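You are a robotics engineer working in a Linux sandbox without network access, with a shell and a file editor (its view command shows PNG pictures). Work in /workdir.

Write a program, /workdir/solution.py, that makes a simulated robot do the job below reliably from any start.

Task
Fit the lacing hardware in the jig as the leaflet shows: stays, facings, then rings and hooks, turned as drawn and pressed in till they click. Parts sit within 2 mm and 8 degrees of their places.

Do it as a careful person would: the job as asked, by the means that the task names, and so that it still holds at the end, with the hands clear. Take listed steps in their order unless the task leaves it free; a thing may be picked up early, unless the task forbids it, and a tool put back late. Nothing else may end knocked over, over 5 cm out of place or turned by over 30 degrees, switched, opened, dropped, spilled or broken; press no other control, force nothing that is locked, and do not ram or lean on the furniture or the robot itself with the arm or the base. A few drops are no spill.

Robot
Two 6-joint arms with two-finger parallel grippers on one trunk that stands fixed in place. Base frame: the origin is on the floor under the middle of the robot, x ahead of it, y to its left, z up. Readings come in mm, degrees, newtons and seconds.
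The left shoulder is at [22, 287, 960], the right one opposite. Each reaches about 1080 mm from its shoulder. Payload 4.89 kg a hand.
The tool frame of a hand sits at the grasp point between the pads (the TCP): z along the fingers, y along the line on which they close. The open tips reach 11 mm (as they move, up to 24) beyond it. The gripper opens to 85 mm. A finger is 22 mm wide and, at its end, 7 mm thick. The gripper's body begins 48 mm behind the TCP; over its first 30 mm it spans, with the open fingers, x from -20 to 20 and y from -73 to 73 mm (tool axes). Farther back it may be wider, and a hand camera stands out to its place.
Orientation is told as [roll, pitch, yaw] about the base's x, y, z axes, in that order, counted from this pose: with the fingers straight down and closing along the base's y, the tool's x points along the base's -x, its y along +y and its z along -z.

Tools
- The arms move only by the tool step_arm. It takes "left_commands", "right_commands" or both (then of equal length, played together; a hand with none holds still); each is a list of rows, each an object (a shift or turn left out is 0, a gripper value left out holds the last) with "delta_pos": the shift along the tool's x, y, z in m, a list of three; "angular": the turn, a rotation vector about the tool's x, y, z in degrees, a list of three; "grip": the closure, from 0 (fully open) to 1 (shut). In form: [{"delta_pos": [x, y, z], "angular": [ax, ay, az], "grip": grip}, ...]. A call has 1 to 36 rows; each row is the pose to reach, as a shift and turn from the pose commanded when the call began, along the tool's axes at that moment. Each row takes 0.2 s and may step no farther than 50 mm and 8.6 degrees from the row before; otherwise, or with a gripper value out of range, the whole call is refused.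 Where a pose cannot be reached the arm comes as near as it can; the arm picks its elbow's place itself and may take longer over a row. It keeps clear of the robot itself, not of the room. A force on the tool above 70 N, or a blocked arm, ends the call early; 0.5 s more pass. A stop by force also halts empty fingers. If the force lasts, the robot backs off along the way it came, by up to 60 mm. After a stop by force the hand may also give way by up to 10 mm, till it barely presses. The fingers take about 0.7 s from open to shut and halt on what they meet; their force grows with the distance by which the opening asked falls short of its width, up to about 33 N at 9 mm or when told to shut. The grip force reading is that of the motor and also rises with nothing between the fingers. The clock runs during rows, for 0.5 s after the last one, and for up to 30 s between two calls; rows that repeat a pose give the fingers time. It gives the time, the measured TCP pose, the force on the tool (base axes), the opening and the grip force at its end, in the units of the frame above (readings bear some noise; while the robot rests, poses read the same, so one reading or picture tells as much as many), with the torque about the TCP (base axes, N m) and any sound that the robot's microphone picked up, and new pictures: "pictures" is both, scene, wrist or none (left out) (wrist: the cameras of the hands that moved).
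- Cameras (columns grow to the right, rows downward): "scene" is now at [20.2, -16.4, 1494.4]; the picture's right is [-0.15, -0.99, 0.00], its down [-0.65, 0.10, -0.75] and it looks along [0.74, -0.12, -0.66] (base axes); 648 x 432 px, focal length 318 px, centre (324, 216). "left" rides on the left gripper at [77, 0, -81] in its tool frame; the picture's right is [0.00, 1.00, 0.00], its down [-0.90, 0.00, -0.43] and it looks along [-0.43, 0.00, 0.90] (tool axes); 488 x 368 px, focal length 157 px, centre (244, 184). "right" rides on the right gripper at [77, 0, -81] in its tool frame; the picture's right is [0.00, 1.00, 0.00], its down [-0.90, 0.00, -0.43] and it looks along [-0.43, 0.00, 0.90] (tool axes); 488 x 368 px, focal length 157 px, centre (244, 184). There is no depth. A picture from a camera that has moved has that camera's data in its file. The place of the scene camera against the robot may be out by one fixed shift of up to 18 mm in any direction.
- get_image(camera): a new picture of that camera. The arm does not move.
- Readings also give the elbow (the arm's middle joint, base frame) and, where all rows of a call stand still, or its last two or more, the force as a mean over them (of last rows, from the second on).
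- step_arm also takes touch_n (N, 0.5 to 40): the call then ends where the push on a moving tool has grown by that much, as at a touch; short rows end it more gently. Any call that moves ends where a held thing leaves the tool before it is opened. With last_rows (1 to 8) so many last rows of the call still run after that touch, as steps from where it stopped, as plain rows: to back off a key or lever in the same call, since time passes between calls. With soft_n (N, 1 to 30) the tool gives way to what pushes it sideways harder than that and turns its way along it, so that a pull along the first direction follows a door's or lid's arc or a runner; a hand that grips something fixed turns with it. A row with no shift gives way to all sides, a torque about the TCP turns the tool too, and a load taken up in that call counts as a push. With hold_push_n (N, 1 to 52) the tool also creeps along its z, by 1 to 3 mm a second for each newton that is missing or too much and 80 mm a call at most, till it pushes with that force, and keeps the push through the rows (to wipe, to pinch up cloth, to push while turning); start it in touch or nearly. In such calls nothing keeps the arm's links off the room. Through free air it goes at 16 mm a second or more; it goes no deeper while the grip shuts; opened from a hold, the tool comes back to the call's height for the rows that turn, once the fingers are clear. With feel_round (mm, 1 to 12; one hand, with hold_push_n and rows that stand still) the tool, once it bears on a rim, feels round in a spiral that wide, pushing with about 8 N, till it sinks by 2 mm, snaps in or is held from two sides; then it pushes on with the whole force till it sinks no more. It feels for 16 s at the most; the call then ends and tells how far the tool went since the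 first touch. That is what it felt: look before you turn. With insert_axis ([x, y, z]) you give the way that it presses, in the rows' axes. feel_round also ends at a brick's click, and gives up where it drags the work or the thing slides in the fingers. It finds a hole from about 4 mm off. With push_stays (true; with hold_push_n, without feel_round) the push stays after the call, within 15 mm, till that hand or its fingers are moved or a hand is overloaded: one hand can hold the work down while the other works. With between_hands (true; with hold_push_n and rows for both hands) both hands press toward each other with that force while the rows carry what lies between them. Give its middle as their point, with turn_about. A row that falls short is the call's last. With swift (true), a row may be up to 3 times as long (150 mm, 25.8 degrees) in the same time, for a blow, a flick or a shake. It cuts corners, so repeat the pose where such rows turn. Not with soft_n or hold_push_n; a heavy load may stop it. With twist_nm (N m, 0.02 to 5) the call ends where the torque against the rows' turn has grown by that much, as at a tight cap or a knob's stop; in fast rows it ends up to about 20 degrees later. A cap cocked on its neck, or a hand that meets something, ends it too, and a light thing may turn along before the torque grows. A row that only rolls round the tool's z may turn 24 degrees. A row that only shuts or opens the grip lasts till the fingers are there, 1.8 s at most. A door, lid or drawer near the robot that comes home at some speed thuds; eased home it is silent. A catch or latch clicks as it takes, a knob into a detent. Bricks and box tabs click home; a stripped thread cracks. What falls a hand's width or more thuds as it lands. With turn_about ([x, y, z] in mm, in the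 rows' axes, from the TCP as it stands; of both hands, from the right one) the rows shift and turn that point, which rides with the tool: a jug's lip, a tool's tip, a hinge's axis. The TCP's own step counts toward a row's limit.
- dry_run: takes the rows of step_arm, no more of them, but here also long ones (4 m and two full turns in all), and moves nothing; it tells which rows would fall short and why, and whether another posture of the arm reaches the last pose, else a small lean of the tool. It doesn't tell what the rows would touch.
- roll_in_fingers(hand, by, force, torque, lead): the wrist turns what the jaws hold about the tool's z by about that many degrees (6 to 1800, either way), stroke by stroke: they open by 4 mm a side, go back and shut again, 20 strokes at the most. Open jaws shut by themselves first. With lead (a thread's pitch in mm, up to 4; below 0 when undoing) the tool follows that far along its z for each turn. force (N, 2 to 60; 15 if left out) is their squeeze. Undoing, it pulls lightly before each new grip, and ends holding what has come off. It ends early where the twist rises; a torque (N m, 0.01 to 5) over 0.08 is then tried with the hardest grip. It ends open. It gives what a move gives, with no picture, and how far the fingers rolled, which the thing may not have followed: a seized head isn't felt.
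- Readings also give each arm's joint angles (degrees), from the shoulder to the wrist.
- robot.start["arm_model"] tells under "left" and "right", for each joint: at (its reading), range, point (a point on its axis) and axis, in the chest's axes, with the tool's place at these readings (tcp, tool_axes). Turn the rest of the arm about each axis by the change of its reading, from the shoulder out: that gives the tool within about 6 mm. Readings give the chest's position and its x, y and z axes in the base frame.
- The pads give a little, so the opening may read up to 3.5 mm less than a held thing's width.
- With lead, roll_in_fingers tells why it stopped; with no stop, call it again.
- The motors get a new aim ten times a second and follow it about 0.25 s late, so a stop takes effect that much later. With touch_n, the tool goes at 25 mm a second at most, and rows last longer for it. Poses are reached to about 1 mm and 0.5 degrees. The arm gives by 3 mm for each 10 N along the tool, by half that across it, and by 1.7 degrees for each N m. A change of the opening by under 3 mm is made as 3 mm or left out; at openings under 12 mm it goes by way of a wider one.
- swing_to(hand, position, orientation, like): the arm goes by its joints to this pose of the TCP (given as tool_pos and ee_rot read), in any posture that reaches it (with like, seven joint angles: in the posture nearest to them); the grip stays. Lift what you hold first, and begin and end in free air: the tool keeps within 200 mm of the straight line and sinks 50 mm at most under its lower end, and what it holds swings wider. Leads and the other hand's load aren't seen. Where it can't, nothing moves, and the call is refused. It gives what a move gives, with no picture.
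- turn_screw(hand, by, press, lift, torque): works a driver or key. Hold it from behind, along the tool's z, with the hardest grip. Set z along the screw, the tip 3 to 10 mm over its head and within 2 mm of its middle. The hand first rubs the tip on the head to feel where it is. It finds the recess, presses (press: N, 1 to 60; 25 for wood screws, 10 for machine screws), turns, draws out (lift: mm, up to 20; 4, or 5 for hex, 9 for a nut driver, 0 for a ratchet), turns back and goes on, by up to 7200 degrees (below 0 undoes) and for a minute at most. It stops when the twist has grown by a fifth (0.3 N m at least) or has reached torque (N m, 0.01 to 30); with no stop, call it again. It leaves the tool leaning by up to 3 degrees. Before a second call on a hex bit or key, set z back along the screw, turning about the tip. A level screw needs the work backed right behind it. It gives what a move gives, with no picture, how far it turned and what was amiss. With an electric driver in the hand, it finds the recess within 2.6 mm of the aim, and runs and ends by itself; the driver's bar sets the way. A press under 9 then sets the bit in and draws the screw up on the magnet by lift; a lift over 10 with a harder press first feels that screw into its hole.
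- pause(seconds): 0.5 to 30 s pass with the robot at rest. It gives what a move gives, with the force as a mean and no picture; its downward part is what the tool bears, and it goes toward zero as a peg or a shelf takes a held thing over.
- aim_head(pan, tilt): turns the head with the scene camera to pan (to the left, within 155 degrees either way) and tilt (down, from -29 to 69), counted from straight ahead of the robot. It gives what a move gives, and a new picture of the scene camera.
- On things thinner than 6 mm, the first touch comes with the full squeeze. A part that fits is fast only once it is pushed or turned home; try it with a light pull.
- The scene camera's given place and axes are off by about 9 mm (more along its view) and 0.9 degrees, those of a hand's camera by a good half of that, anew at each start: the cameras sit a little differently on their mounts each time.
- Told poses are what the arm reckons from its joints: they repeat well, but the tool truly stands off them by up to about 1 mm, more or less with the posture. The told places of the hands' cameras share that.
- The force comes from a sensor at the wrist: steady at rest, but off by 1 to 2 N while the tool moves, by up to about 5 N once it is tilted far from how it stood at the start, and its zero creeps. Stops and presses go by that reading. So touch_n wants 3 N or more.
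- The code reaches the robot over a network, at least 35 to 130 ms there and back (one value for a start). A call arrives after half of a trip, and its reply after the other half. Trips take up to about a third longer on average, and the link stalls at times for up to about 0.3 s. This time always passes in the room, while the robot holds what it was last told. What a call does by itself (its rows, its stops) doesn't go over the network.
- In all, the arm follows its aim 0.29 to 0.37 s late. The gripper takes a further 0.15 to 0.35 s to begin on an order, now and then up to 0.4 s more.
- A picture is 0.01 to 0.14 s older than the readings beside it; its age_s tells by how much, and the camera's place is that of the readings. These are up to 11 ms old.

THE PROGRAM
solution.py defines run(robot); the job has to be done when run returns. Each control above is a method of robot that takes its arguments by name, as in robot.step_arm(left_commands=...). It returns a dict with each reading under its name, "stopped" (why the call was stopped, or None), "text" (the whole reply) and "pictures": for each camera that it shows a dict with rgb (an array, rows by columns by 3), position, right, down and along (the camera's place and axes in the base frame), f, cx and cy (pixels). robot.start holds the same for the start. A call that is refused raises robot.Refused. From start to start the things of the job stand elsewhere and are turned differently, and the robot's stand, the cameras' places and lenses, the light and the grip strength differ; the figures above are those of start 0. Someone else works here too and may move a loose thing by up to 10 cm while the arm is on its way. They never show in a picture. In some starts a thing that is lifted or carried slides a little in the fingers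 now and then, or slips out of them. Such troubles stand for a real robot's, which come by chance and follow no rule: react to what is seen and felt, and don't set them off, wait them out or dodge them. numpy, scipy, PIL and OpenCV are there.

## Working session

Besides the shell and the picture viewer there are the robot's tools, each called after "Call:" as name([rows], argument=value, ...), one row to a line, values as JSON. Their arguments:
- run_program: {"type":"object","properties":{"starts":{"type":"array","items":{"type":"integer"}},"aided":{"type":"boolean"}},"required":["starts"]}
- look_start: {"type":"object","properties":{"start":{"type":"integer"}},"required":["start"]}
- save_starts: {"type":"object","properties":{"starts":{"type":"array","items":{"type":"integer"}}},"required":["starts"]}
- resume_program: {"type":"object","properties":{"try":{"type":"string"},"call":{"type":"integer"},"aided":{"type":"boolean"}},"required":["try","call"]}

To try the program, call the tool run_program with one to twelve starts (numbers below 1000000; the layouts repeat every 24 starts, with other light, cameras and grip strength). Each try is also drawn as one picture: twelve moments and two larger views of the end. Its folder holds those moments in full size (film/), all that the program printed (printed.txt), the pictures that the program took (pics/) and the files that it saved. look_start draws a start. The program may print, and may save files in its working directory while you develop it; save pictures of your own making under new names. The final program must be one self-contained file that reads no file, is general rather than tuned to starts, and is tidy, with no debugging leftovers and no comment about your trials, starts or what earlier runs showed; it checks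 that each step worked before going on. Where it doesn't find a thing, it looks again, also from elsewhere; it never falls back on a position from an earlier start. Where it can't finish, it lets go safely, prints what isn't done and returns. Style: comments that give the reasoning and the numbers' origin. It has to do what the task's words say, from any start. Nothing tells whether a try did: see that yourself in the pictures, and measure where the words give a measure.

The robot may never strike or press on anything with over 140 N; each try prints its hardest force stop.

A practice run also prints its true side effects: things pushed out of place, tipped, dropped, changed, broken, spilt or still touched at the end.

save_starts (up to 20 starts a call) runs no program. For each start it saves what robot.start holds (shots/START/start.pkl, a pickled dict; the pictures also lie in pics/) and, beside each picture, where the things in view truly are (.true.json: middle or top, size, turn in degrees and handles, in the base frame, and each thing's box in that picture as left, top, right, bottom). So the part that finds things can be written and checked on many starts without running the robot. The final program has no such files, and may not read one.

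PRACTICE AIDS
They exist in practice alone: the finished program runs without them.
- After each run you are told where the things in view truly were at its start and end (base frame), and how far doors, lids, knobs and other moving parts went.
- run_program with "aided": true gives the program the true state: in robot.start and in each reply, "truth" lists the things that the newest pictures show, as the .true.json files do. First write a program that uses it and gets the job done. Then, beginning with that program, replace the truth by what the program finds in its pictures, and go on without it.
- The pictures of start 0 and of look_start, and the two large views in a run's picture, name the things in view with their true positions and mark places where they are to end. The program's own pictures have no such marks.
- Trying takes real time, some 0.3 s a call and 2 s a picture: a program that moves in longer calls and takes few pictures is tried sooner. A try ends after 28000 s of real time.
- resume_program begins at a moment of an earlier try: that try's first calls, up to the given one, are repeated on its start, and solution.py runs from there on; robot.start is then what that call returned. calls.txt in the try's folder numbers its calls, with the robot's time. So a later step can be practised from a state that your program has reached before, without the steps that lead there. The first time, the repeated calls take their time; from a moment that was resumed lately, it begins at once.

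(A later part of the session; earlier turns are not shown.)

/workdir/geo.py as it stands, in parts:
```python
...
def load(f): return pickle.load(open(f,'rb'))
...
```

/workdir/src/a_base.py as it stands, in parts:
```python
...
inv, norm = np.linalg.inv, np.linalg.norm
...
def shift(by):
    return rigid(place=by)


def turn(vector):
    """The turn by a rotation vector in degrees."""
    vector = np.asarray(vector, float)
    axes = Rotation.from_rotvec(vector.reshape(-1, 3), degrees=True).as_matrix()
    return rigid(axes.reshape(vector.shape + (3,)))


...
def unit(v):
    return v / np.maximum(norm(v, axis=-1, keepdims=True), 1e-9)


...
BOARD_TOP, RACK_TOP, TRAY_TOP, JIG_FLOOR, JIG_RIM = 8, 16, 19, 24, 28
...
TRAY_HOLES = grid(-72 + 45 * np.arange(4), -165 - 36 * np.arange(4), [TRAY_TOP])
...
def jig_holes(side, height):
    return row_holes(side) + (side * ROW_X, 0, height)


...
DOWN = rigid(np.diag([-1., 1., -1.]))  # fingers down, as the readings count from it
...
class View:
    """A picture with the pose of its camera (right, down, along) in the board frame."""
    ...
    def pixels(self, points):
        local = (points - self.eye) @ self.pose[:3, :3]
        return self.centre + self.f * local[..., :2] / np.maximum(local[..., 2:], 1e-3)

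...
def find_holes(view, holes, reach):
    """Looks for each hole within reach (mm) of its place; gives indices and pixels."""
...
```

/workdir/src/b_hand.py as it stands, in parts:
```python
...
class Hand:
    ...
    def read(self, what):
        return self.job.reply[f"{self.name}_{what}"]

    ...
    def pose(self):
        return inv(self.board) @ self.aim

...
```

Call:
run_program(starts=[3,8], aided=true)

```text
start 3: the program ran to its end; ended at 247 s after 92 calls; force stops 0; side effects: none; picture: runs/009_start3/film.png
truly, at the start (base frame, mm): white backing stay middle [648.0, 171.0, 777.0], turned -90.0 degrees; leather facing middle [599.0, 171.0, 777.0], turned -90.0 degrees; white backing stay middle [716.0, 171.0, 777.0], turned 90.0 degrees; leather facing middle [765.0, 171.0, 777.0], turned 90.0 degrees; brass lace ring middle [550.0, -321.0, 766.0], turned 63.0 degrees; brass lace ring middle [617.0, -307.0, 778.0], turned -90.0 degrees; brass lace ring middle [575.0, -39.0, 768.0], turned -7.0 degrees; brass lace ring middle [765.0, -395.0, 769.0], turned 45.0 degrees; brass lace ring middle [567.0, -126.0, 765.0], turned 64.0 degrees; brass lace ring middle [571.0, -257.0, 765.0], turned -23.0 degrees; silver speed hook middle [674.0, -205.0, 774.0], turned -34.0 degrees; silver speed hook middle [705.0, -403.0, 766.0], turned 145.0 degrees; silver speed hook middle [624.0, -398.0, 766.0], turned -37.0 degrees; black locking hook middle [700.0, -308.0, 780.0], turned 138.0 degrees; black locking hook middle [745.0, -343.0, 780.0], turned -90.0 degrees; setting jig middle [682.0, -70.0, 778.0], turned -90.0 degrees
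truly, at the end (base frame, mm): white backing stay middle [648.0, 171.0, 777.0], turned -90.0 degrees; leather facing middle [599.0, 171.0, 777.0], turned -90.0 degrees; white backing stay middle [716.0, 171.0, 777.0], turned 90.0 degrees; leather facing middle [765.0, 171.0, 777.0], turned 90.0 degrees; brass lace ring middle [617.0, -307.0, 778.0], turned -90.0 degrees; brass lace ring middle [575.0, -39.0, 768.0], turned -7.0 degrees; brass lace ring middle [567.0, -126.0, 765.0], turned 64.0 degrees; brass lace ring middle [571.0, -257.0, 765.0], turned -23.0 degrees; brass lace ring middle [793.0, -140.0, 765.0], turned -59.0 degrees; silver speed hook middle [674.0, -205.0, 774.0], turned -34.0 degrees; silver speed hook middle [705.0, -403.0, 766.0], turned 145.0 degrees; silver speed hook middle [797.0, -199.0, 768.0], turned 18.0 degrees; silver speed hook middle [710.0, -208.0, 774.0], turned -178.0 degrees; black locking hook middle [700.0, -308.0, 780.0], turned 138.0 degrees; black locking hook middle [745.0, -343.0, 780.0], turned -90.0 degrees; setting jig middle [682.0, -70.0, 778.0], turned -90.0 degrees
truly, parts that move: count key slides from 0 (shut) to 6 (open) mm: -0 at the start, -0 to -0 on the way, -0 at the end
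 ] [-0.26 -0.14  0.08] [-0.6   0.65 -0.37] [-2.04  4.29 -0.72] 23.9 28.563169240951538
left [682.59 -70.66 759.75] [-0.02 -0.01  0.21] [ 0.18 -0.19 -0.12] [-0.26  3.55  4.94] 49.2 56.78429865837097
STATE cal.pkl time 49.2
16 parts 78.3 86.03638410568237
9 silver speed hook [  22.94 -332.65    5.25] 145.0 108
    [(25, 78, 19), (26, 77, 48), (27, 95, 35), (28, 77, 39)] 88.3 95.28896927833557
13 silver speed hook [ -58.06 -327.54    5.46] -37.0 108
    [(29, 94, 4), (30, 77, 47), (31, 94, 40), (32, 78, 39)] 97.9 104.48381757736206
4 brass lace ring [  82.96 -324.74    8.14] 45.0 157
    [(33, 78, 18), (34, 93, 45), (35, 113, 49), (36, 94, 28)] 111.0 115.30910539627075
15 black locking hook [  63.05 -272.77   19.42] -90.0 0
    [(37, 65, 19), (38, 77, 26), (39, 94, 52), (40, 94, 52)] 121.8 124.45554733276367
0 brass lace ring [ 115.03 -258.77    4.36] 103.0 60
    [(41, 113, 28), (42, 114, 28), (43, 113, 40), (44, 113, 40)] 131.2 131.6080241203308
1 brass lace ring [-131.95 -250.45    5.98] 63.0 90
    [(45, 64, 6), (46, 78, 51), (47, 77, 31), (48, 77, 22)] 140.1 138.2077922821045
14 black locking hook [  18.1  -237.71   19.69] 138.0 0
    [(49, 93, 18), (50, 77, 40), (51, 94, 48), (52, 78, 20)] 150.8 145.81921815872192
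2 brass lace ring [ -64.91 -236.59   17.89] -90.0 0
    [(53, 77, 20), (54, 78, 26), (55, 78, 34), (56, 78, 36)] 161.3 153.52967524528503
6 brass lace ring [-110.87 -186.47    5.22] -23.0 60
    [(57, 77, 7), (58, 77, 53), (59, 77, 35), (60, 77, 26)] 170.6 160.13858008384705
10 silver speed hook [ 117.15 -176.78    5.72] 175.0 108
    [(61, 113, 23), (62, 113, 22), (63, 114, 22), (64, 114, 22)] 184.8 169.9028069972992
12 silver speed hook [  28.22 -137.7    14.11] -178.0 108
    [(65, 94, 18), (66, 94, 34), (67, 94, 43), (68, 93, 21)] 193.7 176.72309565544128
8 silver speed hook [  -7.78 -134.65   14.21] -34.0 92
    [(69, 114, 4), (70, 94, 47), (71, 94, 39), (72, 113, 44)] 203.2 184.9118800163269
11 silver speed hook [ 115.21 -128.78    7.95] 18.0 90
    [(73, 113, 29), (74, 113, 22), (75, 113, 22), (76, 113, 22)] 216.1 195.1506507396698
7 brass lace ring [111.29 -69.77   5.22] -59.0 48
    [(77, 114, 23), (78, 114, 29), (79, 113, 33), (80, 114, 34)] 229.3 204.19294357299805
5 brass lace ring [-114.69  -55.47    5.82] 64.0 50
    [(81, 77, 6), (82, 65, 45), (83, 64, 31), (84, 65, 26)] 239.7 212.6296088695526
3 brass lace ring [-106.57   31.51    9.19] -7.0 18
    [(85, 77, 0), (86, 77, 53), (87, 64, 38), (88, 64, 34)] 246.8 218.9853174686432

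start 8: the program ran to its end; ended at 232 s after 84 calls; force stops 0; side effects: none; picture: runs/009_start8/film.png
truly, at the start (base frame, mm): white backing stay middle [798.0, 321.0, 777.0], turned -90.0 degrees; leather facing middle [749.0, 321.0, 777.0], turned -90.0 degrees; white backing stay middle [866.0, 321.0, 777.0], turned 90.0 degrees; leather facing middle [915.0, 321.0, 777.0], turned 90.0 degrees; brass lace ring middle [771.0, -59.0, 773.0], turned -114.0 degrees; brass lace ring middle [767.0, -121.0, 778.0], turned -90.0 degrees; brass lace ring middle [719.0, -181.0, 765.0], turned -22.0 degrees; brass lace ring middle [759.0, -229.0, 768.0], turned 10.0 degrees; brass lace ring middle [717.0, -67.0, 765.0], turned 82.0 degrees; brass lace ring middle [863.0, -227.0, 768.0], turned 0.0 degrees; brass lace ring middle [812.0, -157.0, 778.0], turned -90.0 degrees; silver speed hook middle [727.0, -138.0, 767.0], turned 167.0 degrees; silver speed hook middle [818.0, -283.0, 766.0], turned -84.0 degrees; silver speed hook middle [850.0, -157.0, 779.0], turned -90.0 degrees; setting jig middle [832.0, 80.0, 778.0], turned -90.0 degrees; hardware kit board middle [832.0, 105.0, 769.0], turned -90.0 degrees
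truly, at the end (base frame, mm): white backing stay middle [798.0, 321.0, 777.0], turned -90.0 degrees; leather facing middle [749.0, 321.0, 777.0], turned -90.0 degrees; white backing stay middle [866.0, 321.0, 777.0], turned 90.0 degrees; leather facing middle [915.0, 321.0, 777.0], turned 90.0 degrees; brass lace ring middle [719.0, -181.0, 765.0], turned -22.0 degrees; brass lace ring middle [759.0, -229.0, 768.0], turned 10.0 degrees; silver speed hook middle [939.0, 210.0, 770.0], turned 75.0 degrees; pen middle [1010.0, 290.0, 765.0], turned -10.0 degrees; sticker backing card middle [1015.0, 410.0, 761.0], turned -90.0 degrees; detector switch middle [1068.0, 400.0, 796.0], slid to 0.0 (shut 0.0, open 16.0); setting jig middle [832.0, 80.0, 778.0], turned -90.0 degrees; hardware kit board middle [832.0, 105.0, 769.0], turned -90.0 degrees; boot upper middle [1069.0, 69.0, 827.0], turned -86.0 degrees; nail brush middle [1005.0, 550.0, 777.0], turned -66.0 degrees; boot tongue middle [1064.0, 67.0, 868.0], turned to -0.0 degrees (shut 0.0, open 75.0); bundle ticket middle [1170.0, 275.0, 760.0], turned 0.0 degrees
truly, parts that move: detector switch slides from 0 (shut) to 16 (open) mm: 0 at the start, 0 to 0 on the way, 0 at the end; boot tongue turns from 0 (shut) to 75 (open) degrees: -0 at the start, -0 to -0 on the way, -0 at the end
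right [833.29  79.25 759.8 ] [-0.14  0.02 -0.48] [ 0.01 -0.51 -0.  ] [ 0.43  4.   -4.13] 24.0 27.051876544952393
left [831.96  78.6  760.22] [ 0.12  0.02 -0.06] [ 0.56  0.26 -0.24] [-1.9   4.75 -0.74] 49.8 53.37708115577698
STATE cal.pkl time 49.8
14 parts 79.0 83.75553560256958
9 silver speed hook [ -12.28 -362.38    5.29] -84.0 108
    [(25, 95, 13), (26, 78, 47), (27, 64, 34), (28, 78, 39)] 90.5 93.40093326568604
3 brass lace ring [ -71.72 -308.88    7.4 ] 10.0 18
    [(29, 77, 21), (30, 77, 47), (31, 94, 49), (32, 113, 49)] 102.6 104.59144449234009
5 brass lace ring [  32.25 -306.01    7.45] 0.0 8
    [(33, 78, 19), (34, 93, 47), (35, 93, 34), (36, 93, 20)] 112.5 112.12109708786011
7 brass lace ring [ 118.07 -283.29    4.54] -105.0 60
    [(37, 113, 7), (38, 95, 22), (39, 113, 40), (40, 113, 39)] 125.3 121.7245626449585
2 brass lace ring [-112.12 -261.21    4.51] -22.0 60
    [(41, 77, 17), (42, 94, 50), (43, 78, 39), (44, 64, 35)] 137.6 130.19766068458557
6 brass lace ring [ -19.33 -236.47   17.6 ] -90.0 0
    [(45, 77, 19), (46, 94, 31), (47, 94, 26), (48, 94, 17)] 147.4 137.28010272979736
10 silver speed hook [  18.67 -236.15   18.62] -90.0 0
    [(49, 93, 17), (50, 77, 39), (51, 94, 47), (52, 77, 20)] 157.3 144.13137412071228
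8 silver speed hook [-104.48 -218.15    6.62] 167.0 117
    [(53, 64, 8), (54, 94, 54), (55, 77, 30), (56, 77, 35)] 169.8 153.2255780696869
1 brass lace ring [ -64.63 -200.84   17.68] -90.0 0
    [(57, 65, 22), (58, 78, 25), (59, 78, 17), (60, 94, 21)] 178.5 159.6962525844574
13 silver speed hook [ 107.24 -183.38    6.79] -169.0 114
    [(61, 113, 34), (62, 113, 34), (63, 114, 34), (64, 113, 33)] 187.0 165.80348896980286
4 brass lace ring [-115.07 -147.23    4.79] 82.0 60
    [(65, 77, 6), (66, 65, 47), (67, 78, 27), (68, 93, 39)] 198.3 174.6497881412506
0 brass lace ring [ -61.14 -138.8    12.83] -114.0 60
    [(69, 94, 8), (70, 77, 26), (71, 94, 34), (72, 77, 17)] 205.6 181.13236737251282
11 silver speed hook [  40.8  -131.95   14.89] -102.0 82
    [(73, 95, 22), (74, 93, 39), (75, 94, 39), (76, 93, 42)] 217.1 189.92713832855225
12 silver speed hook [104.61 131.6   10.58] 75.0 178
    [(77, 113, 7), (78, 94, 21), (79, 113, 39), (80, 113, 28)] 231.6 199.69198155403137
```

```bash
cd /workdir; cat > off.py <<'E'
import pickle,glob,sys,time
for _f in sorted(glob.glob('/workdir/src/[a-x]_*.py')): exec(compile(open(_f).read(),_f,'exec'))
np.set_printoptions(precision=2, suppress=True, linewidth=200)
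def loadv(f,cal=None):
    d=pickle.load(open(f,'rb')); d['rgb']=cv2.imdecode(d['png'],1)
    r=d['read']; h=d['hand']; roll,pitch,yaw=r[h+'_ee_rot']
    base=shift(r[h+'_tool_pos'])@turn(Z*yaw)@turn(Y*pitch)@turn(X*roll)@DOWN
    B,M=(d['board'],d['mount']) if cal is None else cal[h]
    v=View(d,inv(B)@base@M,inv(B)@base); v.d=d; v.base=base; v.hand=h; v.tag=d['tag']; v.n=int(f[-7:-4]); v.B=B; v.M=M
    return v
def loadrun(run):
    st=pickle.load(open(f'/workdir/runs/{run}/cal.pkl','rb'))
    cal={h['name']:(h['board'],h['mount']) for h in st['hands']}
    return [loadv(f,cal) for f in sorted(glob.glob(f'/workdir/runs/{run}/v[0-9]*.pkl'))]
def crop(v,at,r=22,n=240):
    w=unit(at-v.eye); a=unit(np.cross(w,Z)+1e-6*X); b=np.cross(w,a); s=np.linspace(-r,r,n)
    P=at+s[None,:,None]*a+s[:,None,None]*b
    uv=v.pixels(P).astype(np.float32)
    im=cv2.remap(v.rgb,uv,None,cv2.INTER_CUBIC)
    def to(pts):
        d=pts-v.eye; q=d*(((at-v.eye)@w)/(d@w))[...,None]+v.eye-at
        return np.stack([q@a,q@b],-1)*(n-1)/(2*r)+(n-1)/2
    return im,to
def sheet(ims,cols,out='/workdir/tmp/v.png'):
    H=max(i.shape[0] for i in ims); W=max(i.shape[1] for i in ims); o=np.zeros((H*((len(ims)+cols-1)//cols),W*cols,3),np.uint8)
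    for k,i in enumerate(ims):
        r,c=divmod(k,cols); o[r*H:r*H+i.shape[0],c*W:c*W+i.shape[1]]=np.clip(i,0,255) if i.ndim==3 else np.clip(i,0,255)[...,None]
    cv2.imwrite(out,o[:,:,::-1])
E
cat > tmp/t3.py <<'E'
from off import *
holes = np.vstack([TRAY_HOLES, jig_holes(-1, JIG_FLOOR), jig_holes(1, JIG_FLOOR)])
for run in sys.argv[1:]:
    V=loadrun(run); acc={}
    for v in V:
        k,px=find_holes(v,holes,3)
        if len(k)<5: continue
        def f(x):
            return (v.pixels(holes[k]-x)-px).ravel()
        s=least_squares(f,np.zeros(3),loss='soft_l1',f_scale=.3)
        if v.n<26 or v.n%4==0: print(v.n,v.hand,v.tag,len(k),(k<16).sum(),'off',s.x,'med',np.median(abs(s.fun)).round(2), v.tool[:3,3].round(), v.d['read'][v.hand+'_joint angles'])
        d=np.c_[(px-v.centre)/v.f,np.ones(len(k))]@v.pose[:3,:3].T; e=v.eye+s.x
        P=e+d*((holes[k,2]-e[2])/d[:,2])[:,None]
        for i,p in zip(k,P): acc.setdefault(i,[]).append(p-holes[i])
    print(np.array([np.median(acc[i],0)[:2] if i in acc else [9,9] for i in range(32)]).T)
E
PYTHONPATH=. python3 tmp/t3.py 009_start3 009_start8
```

```text
Traceback (most recent call last):
  File "/workdir/tmp/t3.py", line 1, in <module>
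    from off import *
  File "/workdir/off.py", line 2, in <module>
    for _f in sorted(glob.glob('/workdir/src/[a-x]_*.py')): exec(compile(open(_f).read(),_f,'exec'))
                                                            ~~~~^^^^^^^^^^^^^^^^^^^^^^^^^^^^^^^^^^^^
  File "/workdir/src/a_base.py", line 3, in <module>
    import cv2
ModuleNotFoundError: No module named 'cv2'
```

```bash
cd /workdir; cat > tmp/t4.py <<'E'
from off import *
run=sys.argv[1]; V=loadrun(run); parts=pickle.load(open(f'runs/{run}/parts.pkl','rb'))
ims=[]
for k,o in parts.items():
    for v in V:
        if v.tag==f'part{k}':
            im=crop(v,o['at'],20)[0]; cv2.putText(im,f"{k} t{o['tilt']} v{v.n}",(3,14),0,.5,(255,0,0),1); ims.append(im)
sheet(ims,8)
E
PYTHONPATH=. python3 tmp/t4.py 009_start3
```

```text
Traceback (most recent call last):
  File "/workdir/tmp/t4.py", line 1, in <module>
    from off import *
  File "/workdir/off.py", line 2, in <module>
    for _f in sorted(glob.glob('/workdir/src/[a-x]_*.py')): exec(compile(open(_f).read(),_f,'exec'))
                                                            ~~~~^^^^^^^^^^^^^^^^^^^^^^^^^^^^^^^^^^^^
  File "/workdir/src/a_base.py", line 3, in <module>
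    import cv2
ModuleNotFoundError: No module named 'cv2'
```

View /workdir/tmp/v.png

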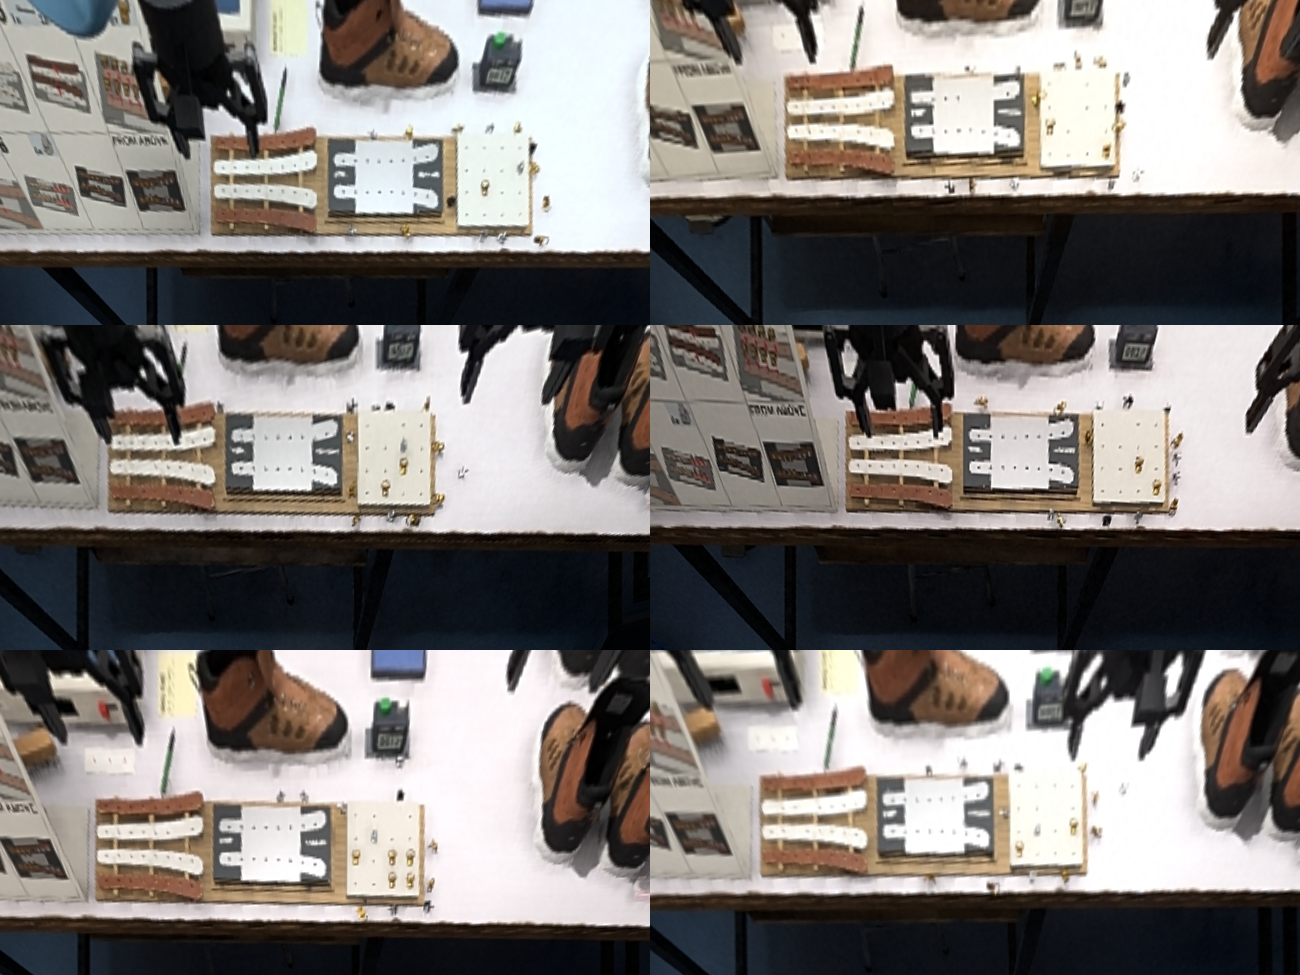

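```bash
cd /workdir; echo $PYTHONPATH; ln -sf /workdir/off.py tmp/off.py; python3 tmp/t3.py 009_start3 009_start8; python3 tmp/t4.py 009_start3
```

```text
1 right cal 12 10 off [-0.02  0.2   0.28] med 0.07 [   5. -148.  178.] [4.7, 20.4, 0.0, 103.7, 141.6, 86.1, -12.6]
2 right cal 21 9 off [-0.02  0.09 -0.07] med 0.1 [  45. -134.   98.] [5.6, 32.0, 0.0, 100.0, 149.6, 86.4, -11.7]
3 right cal 6 5 off [-0.13 -0.03  0.14] med 0.28 [  29. -140.   90.] [2.2, 38.6, 0.0, 119.0, 206.7, 77.9, -10.0]
4 right cal 13 8 off [ 0.06 -0.11  0.17] med 0.1 [ -79. -103.  115.] [9.3, 22.1, 0.0, 128.1, 185.2, 84.9, -97.1]
5 right cal 8 7 off [ 0.01 -0.03 -0.11] med 0.12 [-23. -85.  80.] [12.1, 32.5, 0.0, 94.5, 127.1, 90.2, -95.7]
6 right cal 10 9 off [-0.11  0.05  0.17] med 0.16 [  22. -216.   80.] [0.0, 32.8, 0.0, 94.0, 126.7, 90.0, 72.1]
7 right cal 10 8 off [ 0.06 -0.25 -0.12] med 0.08 [ -20. -228.   87.] [-6.7, 26.9, 0.0, 125.6, 185.0, 76.3, 69.2]
8 left cal 16 0 off [-0.02  0.02 -0.02] med 0.08 [ 18. -15. 179.] [27.8, 39.6, 0.0, 72.9, 130.5, 86.7, -10.0]
9 left cal 16 2 off [-0.05 -0.    0.34] med 0.08 [ 37. -28. 106.] [28.1, 47.0, 0.0, 71.1, 135.9, 86.8, -9.7]
10 left cal 10 0 off [ 0.04 -0.06 -0.07] med 0.13 [ 22. -16.  97.] [26.1, 47.7, 0.0, 94.3, 191.3, 81.0, -7.9]
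11 left cal 14 0 off [ 0.06 -0.11 -0.28] med 0.06 [ 6. 84. 92.] [19.0, 37.8, 0.0, 102.3, 173.2, 79.0, 73.9]
12 left cal 13 0 off [-0.02  0.09  0.16] med 0.06 [42. 54. 88.] [23.7, 49.1, 0.0, 63.1, 112.2, 90.3, 75.4]
13 left cal 13 0 off [ 0.04 -0.05  0.05] med 0.09 [-42. -54.  88.] [33.6, 49.2, 0.0, 62.9, 112.3, 90.3, -94.5]
14 left cal 14 0 off [ 0.08  0.05 -0.19] med 0.05 [-79. -25.  93.] [31.9, 38.1, 0.0, 101.8, 174.6, 86.2, -94.9]
15 left survey 6 0 off [-0.5  -0.35 -0.09] med 0.02 [-106.   91.   92.] [25.8, 31.3, 0.0, 94.5, 125.9, 89.9, -96.0]
17 left survey 12 0 off [ 0.03 -0.3   0.09] med 0.09 [-114.  -23.   92.] [34.7, 39.5, 0.0, 80.2, 119.8, 90.1, -95.1]
18 left survey 8 0 off [-0.04  0.33 -0.09] med 0.01 [ 53. -28.  92.] [28.4, 58.0, 0.0, 45.4, 103.2, 89.9, -94.5]
19 right survey 17 4 off [-0.24 -0.11 -0.81] med 0.24 [  -6. -113.   86.] [9.4, 32.7, 0.0, 93.3, 125.9, 90.3, 29.2]
20 right survey 9 0 off [-0.37  0.95 -1.23] med 0.08 [  62. -153.   86.] [5.3, 38.5, 0.0, 82.9, 121.3, 90.4, 120.3]
21 right survey 10 10 off [ 0.03 -0.43  0.2 ] med 0.08 [-105. -270.   86.] [-6.0, 17.6, 0.0, 117.4, 135.1, 90.0, 114.8]
22 right survey 8 8 off [-0.22  0.05 -0.65] med 0.05 [  53. -268.   86.] [-4.3, 34.6, 0.0, 89.9, 124.9, 90.2, 119.4]
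24 right survey 9 9 off [ 0.02  0.5  -0.78] med 0.1 [  43. -381.   87.] [-14.1, 33.0, 0.0, 92.3, 125.7, 90.3, 119.2]
52 right part14 6 6 off [ 0.61 -0.34  0.05] med 0.11 [  97. -222.   67.] [-2.9, 39.1, 0.0, 105.8, 179.3, 82.8, -10.8]
64 right part10 6 6 off [-0.02 -0.46 -0.1 ] med 0.08 [  69. -232.   81.] [9.6, 45.5, 0.0, 74.9, 109.5, 123.3, 134.7]
68 right part12 6 5 off [ 0.13 -0.11  0.55] med 0.14 [  98. -167.   75.] [12.1, 42.6, 0.0, 93.6, 161.1, 115.8, 33.2]
76 right part11 6 5 off [0.55 0.57 0.49] med 0.25 [  70. -187.   83.] [13.3, 46.8, 0.0, 72.2, 107.8, 123.6, 134.9]
80 right part7 8 0 off [ 0.07  1.27 -1.11] med 0.11 [85. 22. 73.] [8.7, 45.6, 0.0, 84.6, 145.7, 58.4, -52.9]
[[-0.15 -0.08  0.69  0.11 -0.07 -0.03  0.03  0.08 -0.03  0.03  3.01  0.01  0.13  0.13  0.16  1.09 -0.01  0.02 -0.01 -0.04  0.08  0.15  0.05  0.17 -0.01 -0.    0.03  0.05 -0.07 -0.12  0.01 -0.15]
 [ 0.05 -0.03  0.89 -0.07  0.05 -0.01 -0.01 -0.01  0.12 -0.01 -1.02  0.06  0.15  0.15  0.2  -2.01  0.04  0.04  0.03  0.02 -0.01 -0.03 -0.07 -0.2   0.01  0.03  0.01 -0.01  0.   -0.05 -0.05 -0.13]]
1 right cal 14 10 off [0.   0.03 0.33] med 0.09 [  29. -135.  178.] [14.9, 48.9, 0.0, 56.1, 122.8, 87.1, -9.2]
2 right cal 19 9 off [-0.04  0.03  0.07] med 0.1 [  47. -127.   96.] [15.1, 56.1, 0.0, 55.0, 128.9, 87.1, -9.0]
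3 right cal 5 4 off [ 0.09  0.04 -0.07] med 0.16 [  30. -136.   88.] [13.3, 54.1, 0.0, 81.7, 185.4, 81.6, -7.4]
4 right cal 12 8 off [-0.01 -0.07 -0.05] med 0.08 [ -86. -112.  110.] [18.7, 40.1, 0.0, 94.3, 169.3, 86.8, -94.3]
5 right cal 9 7 off [ 0.04 -0.02 -0.02] med 0.14 [-31. -84.  78.] [20.2, 58.3, 0.0, 47.1, 105.3, 90.0, -94.4]
6 right cal 10 9 off [ 0.01 -0.    0.02] med 0.16 [  31. -215.   77.] [10.4, 58.4, 0.0, 46.8, 105.4, 89.9, 76.0]
7 right cal 10 8 off [ 0.    0.02 -0.43] med 0.08 [  -7. -232.   85.] [6.7, 44.2, 0.0, 90.5, 168.4, 80.0, 75.4]
8 left cal 15 0 off [-0.21 -0.03  0.02] med 0.07 [ 25.  -8. 179.] [13.9, 47.3, 0.0, 58.8, 123.9, 86.8, -9.2]
9 left cal 19 4 off [0.12 0.01 0.16] med 0.14 [ 47. -19. 101.] [14.3, 55.1, 0.0, 56.3, 129.1, 87.2, -8.9]
10 left cal 11 0 off [-0.07 -0.08  0.01] med 0.09 [ 30. -10.  92.] [12.5, 53.2, 0.0, 83.0, 185.7, 81.5, -7.3]
11 left cal 15 0 off [-0.    0.22 -0.05] med 0.06 [-27.  92. 116.] [5.5, 39.0, 0.0, 94.7, 167.1, 79.7, 74.8]
12 left cal 13 0 off [-0.07 -0.06  0.03] med 0.09 [28. 66. 82.] [9.9, 57.3, 0.0, 48.3, 105.5, 90.0, 76.1]
13 left cal 12 0 off [-0.04  0.02 -0.37] med 0.06 [-27. -66.  83.] [19.6, 57.8, 0.0, 47.3, 105.1, 90.0, -94.1]
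14 left cal 15 0 off [0.14 0.1  0.14] med 0.05 [-85. -40. 116.] [18.2, 39.3, 0.0, 94.5, 168.3, 86.7, -94.9]
17 left survey 12 0 off [ 0.36  0.27 -0.63] med 0.06 [-97. -36.  87.] [19.3, 46.3, 0.0, 68.5, 114.5, 90.1, -94.4]
18 left survey 5 0 off [ 0.07 -0.    0.4 ] med 0.04 [26. -1. 86.] [14.4, 61.4, 0.0, 39.6, 100.9, 90.1, -140.5]
19 right survey 11 1 off [ 0.08  1.2  -0.62] med 0.15 [ -33. -152.   83.] [15.8, 52.7, 0.0, 57.0, 109.4, 90.0, 75.3]
20 right survey 6 0 off [ 0.85  0.21 -0.54] med 0.08 [  52. -150.   85.] [18.0, 60.3, 0.0, 47.1, 119.8, 103.6, 126.2]
21 right survey 11 11 off [-0.38  0.44 -0.18] med 0.06 [ -96. -277.   83.] [7.5, 38.6, 0.0, 83.2, 121.9, 90.4, 120.0]
22 right survey 9 9 off [-0.43 -0.52 -0.43] med 0.08 [  58. -275.   83.] [6.2, 59.7, 0.0, 43.4, 103.2, 90.4, 122.7]
24 right survey 9 9 off [-1.86 -0.34 -0.9 ] med 0.16 [  51. -390.   83.] [-1.8, 54.1, 0.0, 54.3, 108.4, 89.9, 122.0]
36 right part5 7 7 off [-0.95 -0.17 -0.44] med 0.06 [  76. -240.   67.] [-0.3, 56.8, 0.0, 62.5, 133.7, 57.5, -54.7]
48 right part6 6 6 off [-1.31 -0.14 -0.58] med 0.19 [ -33. -320.   76.] [13.8, 53.0, 0.0, 61.8, 104.8, 123.9, 132.7]
52 right part10 6 6 off [-0.42 -0.57 -0.35] med 0.09 [  98. -208.   63.] [8.5, 57.9, 0.0, 66.2, 158.7, 84.3, -8.3]
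[[-0.12  9.   -0.06  0.19 -0.06 -0.05  0.87 -0.04  0.04  0.05  0.59 -0.03  0.19  0.02 -0.04 -0.03 -0.04  0.02 -0.04 -0.06  0.05  0.14 -0.    0.23  0.05  0.01  0.03  0.02 -0.07 -0.12  0.01 -0.07]
 [ 0.06  9.   -0.1   0.02  0.1  -0.02  0.67  0.01  0.13  0.   -0.31  0.02  0.14  0.02 -0.03  0.05 -0.06  0.01  0.03  0.05  0.02 -0.02 -0.08 -0.28  0.04 -0.01  0.02  0.06 -0.02  0.   -0.09 -0.22]]
```

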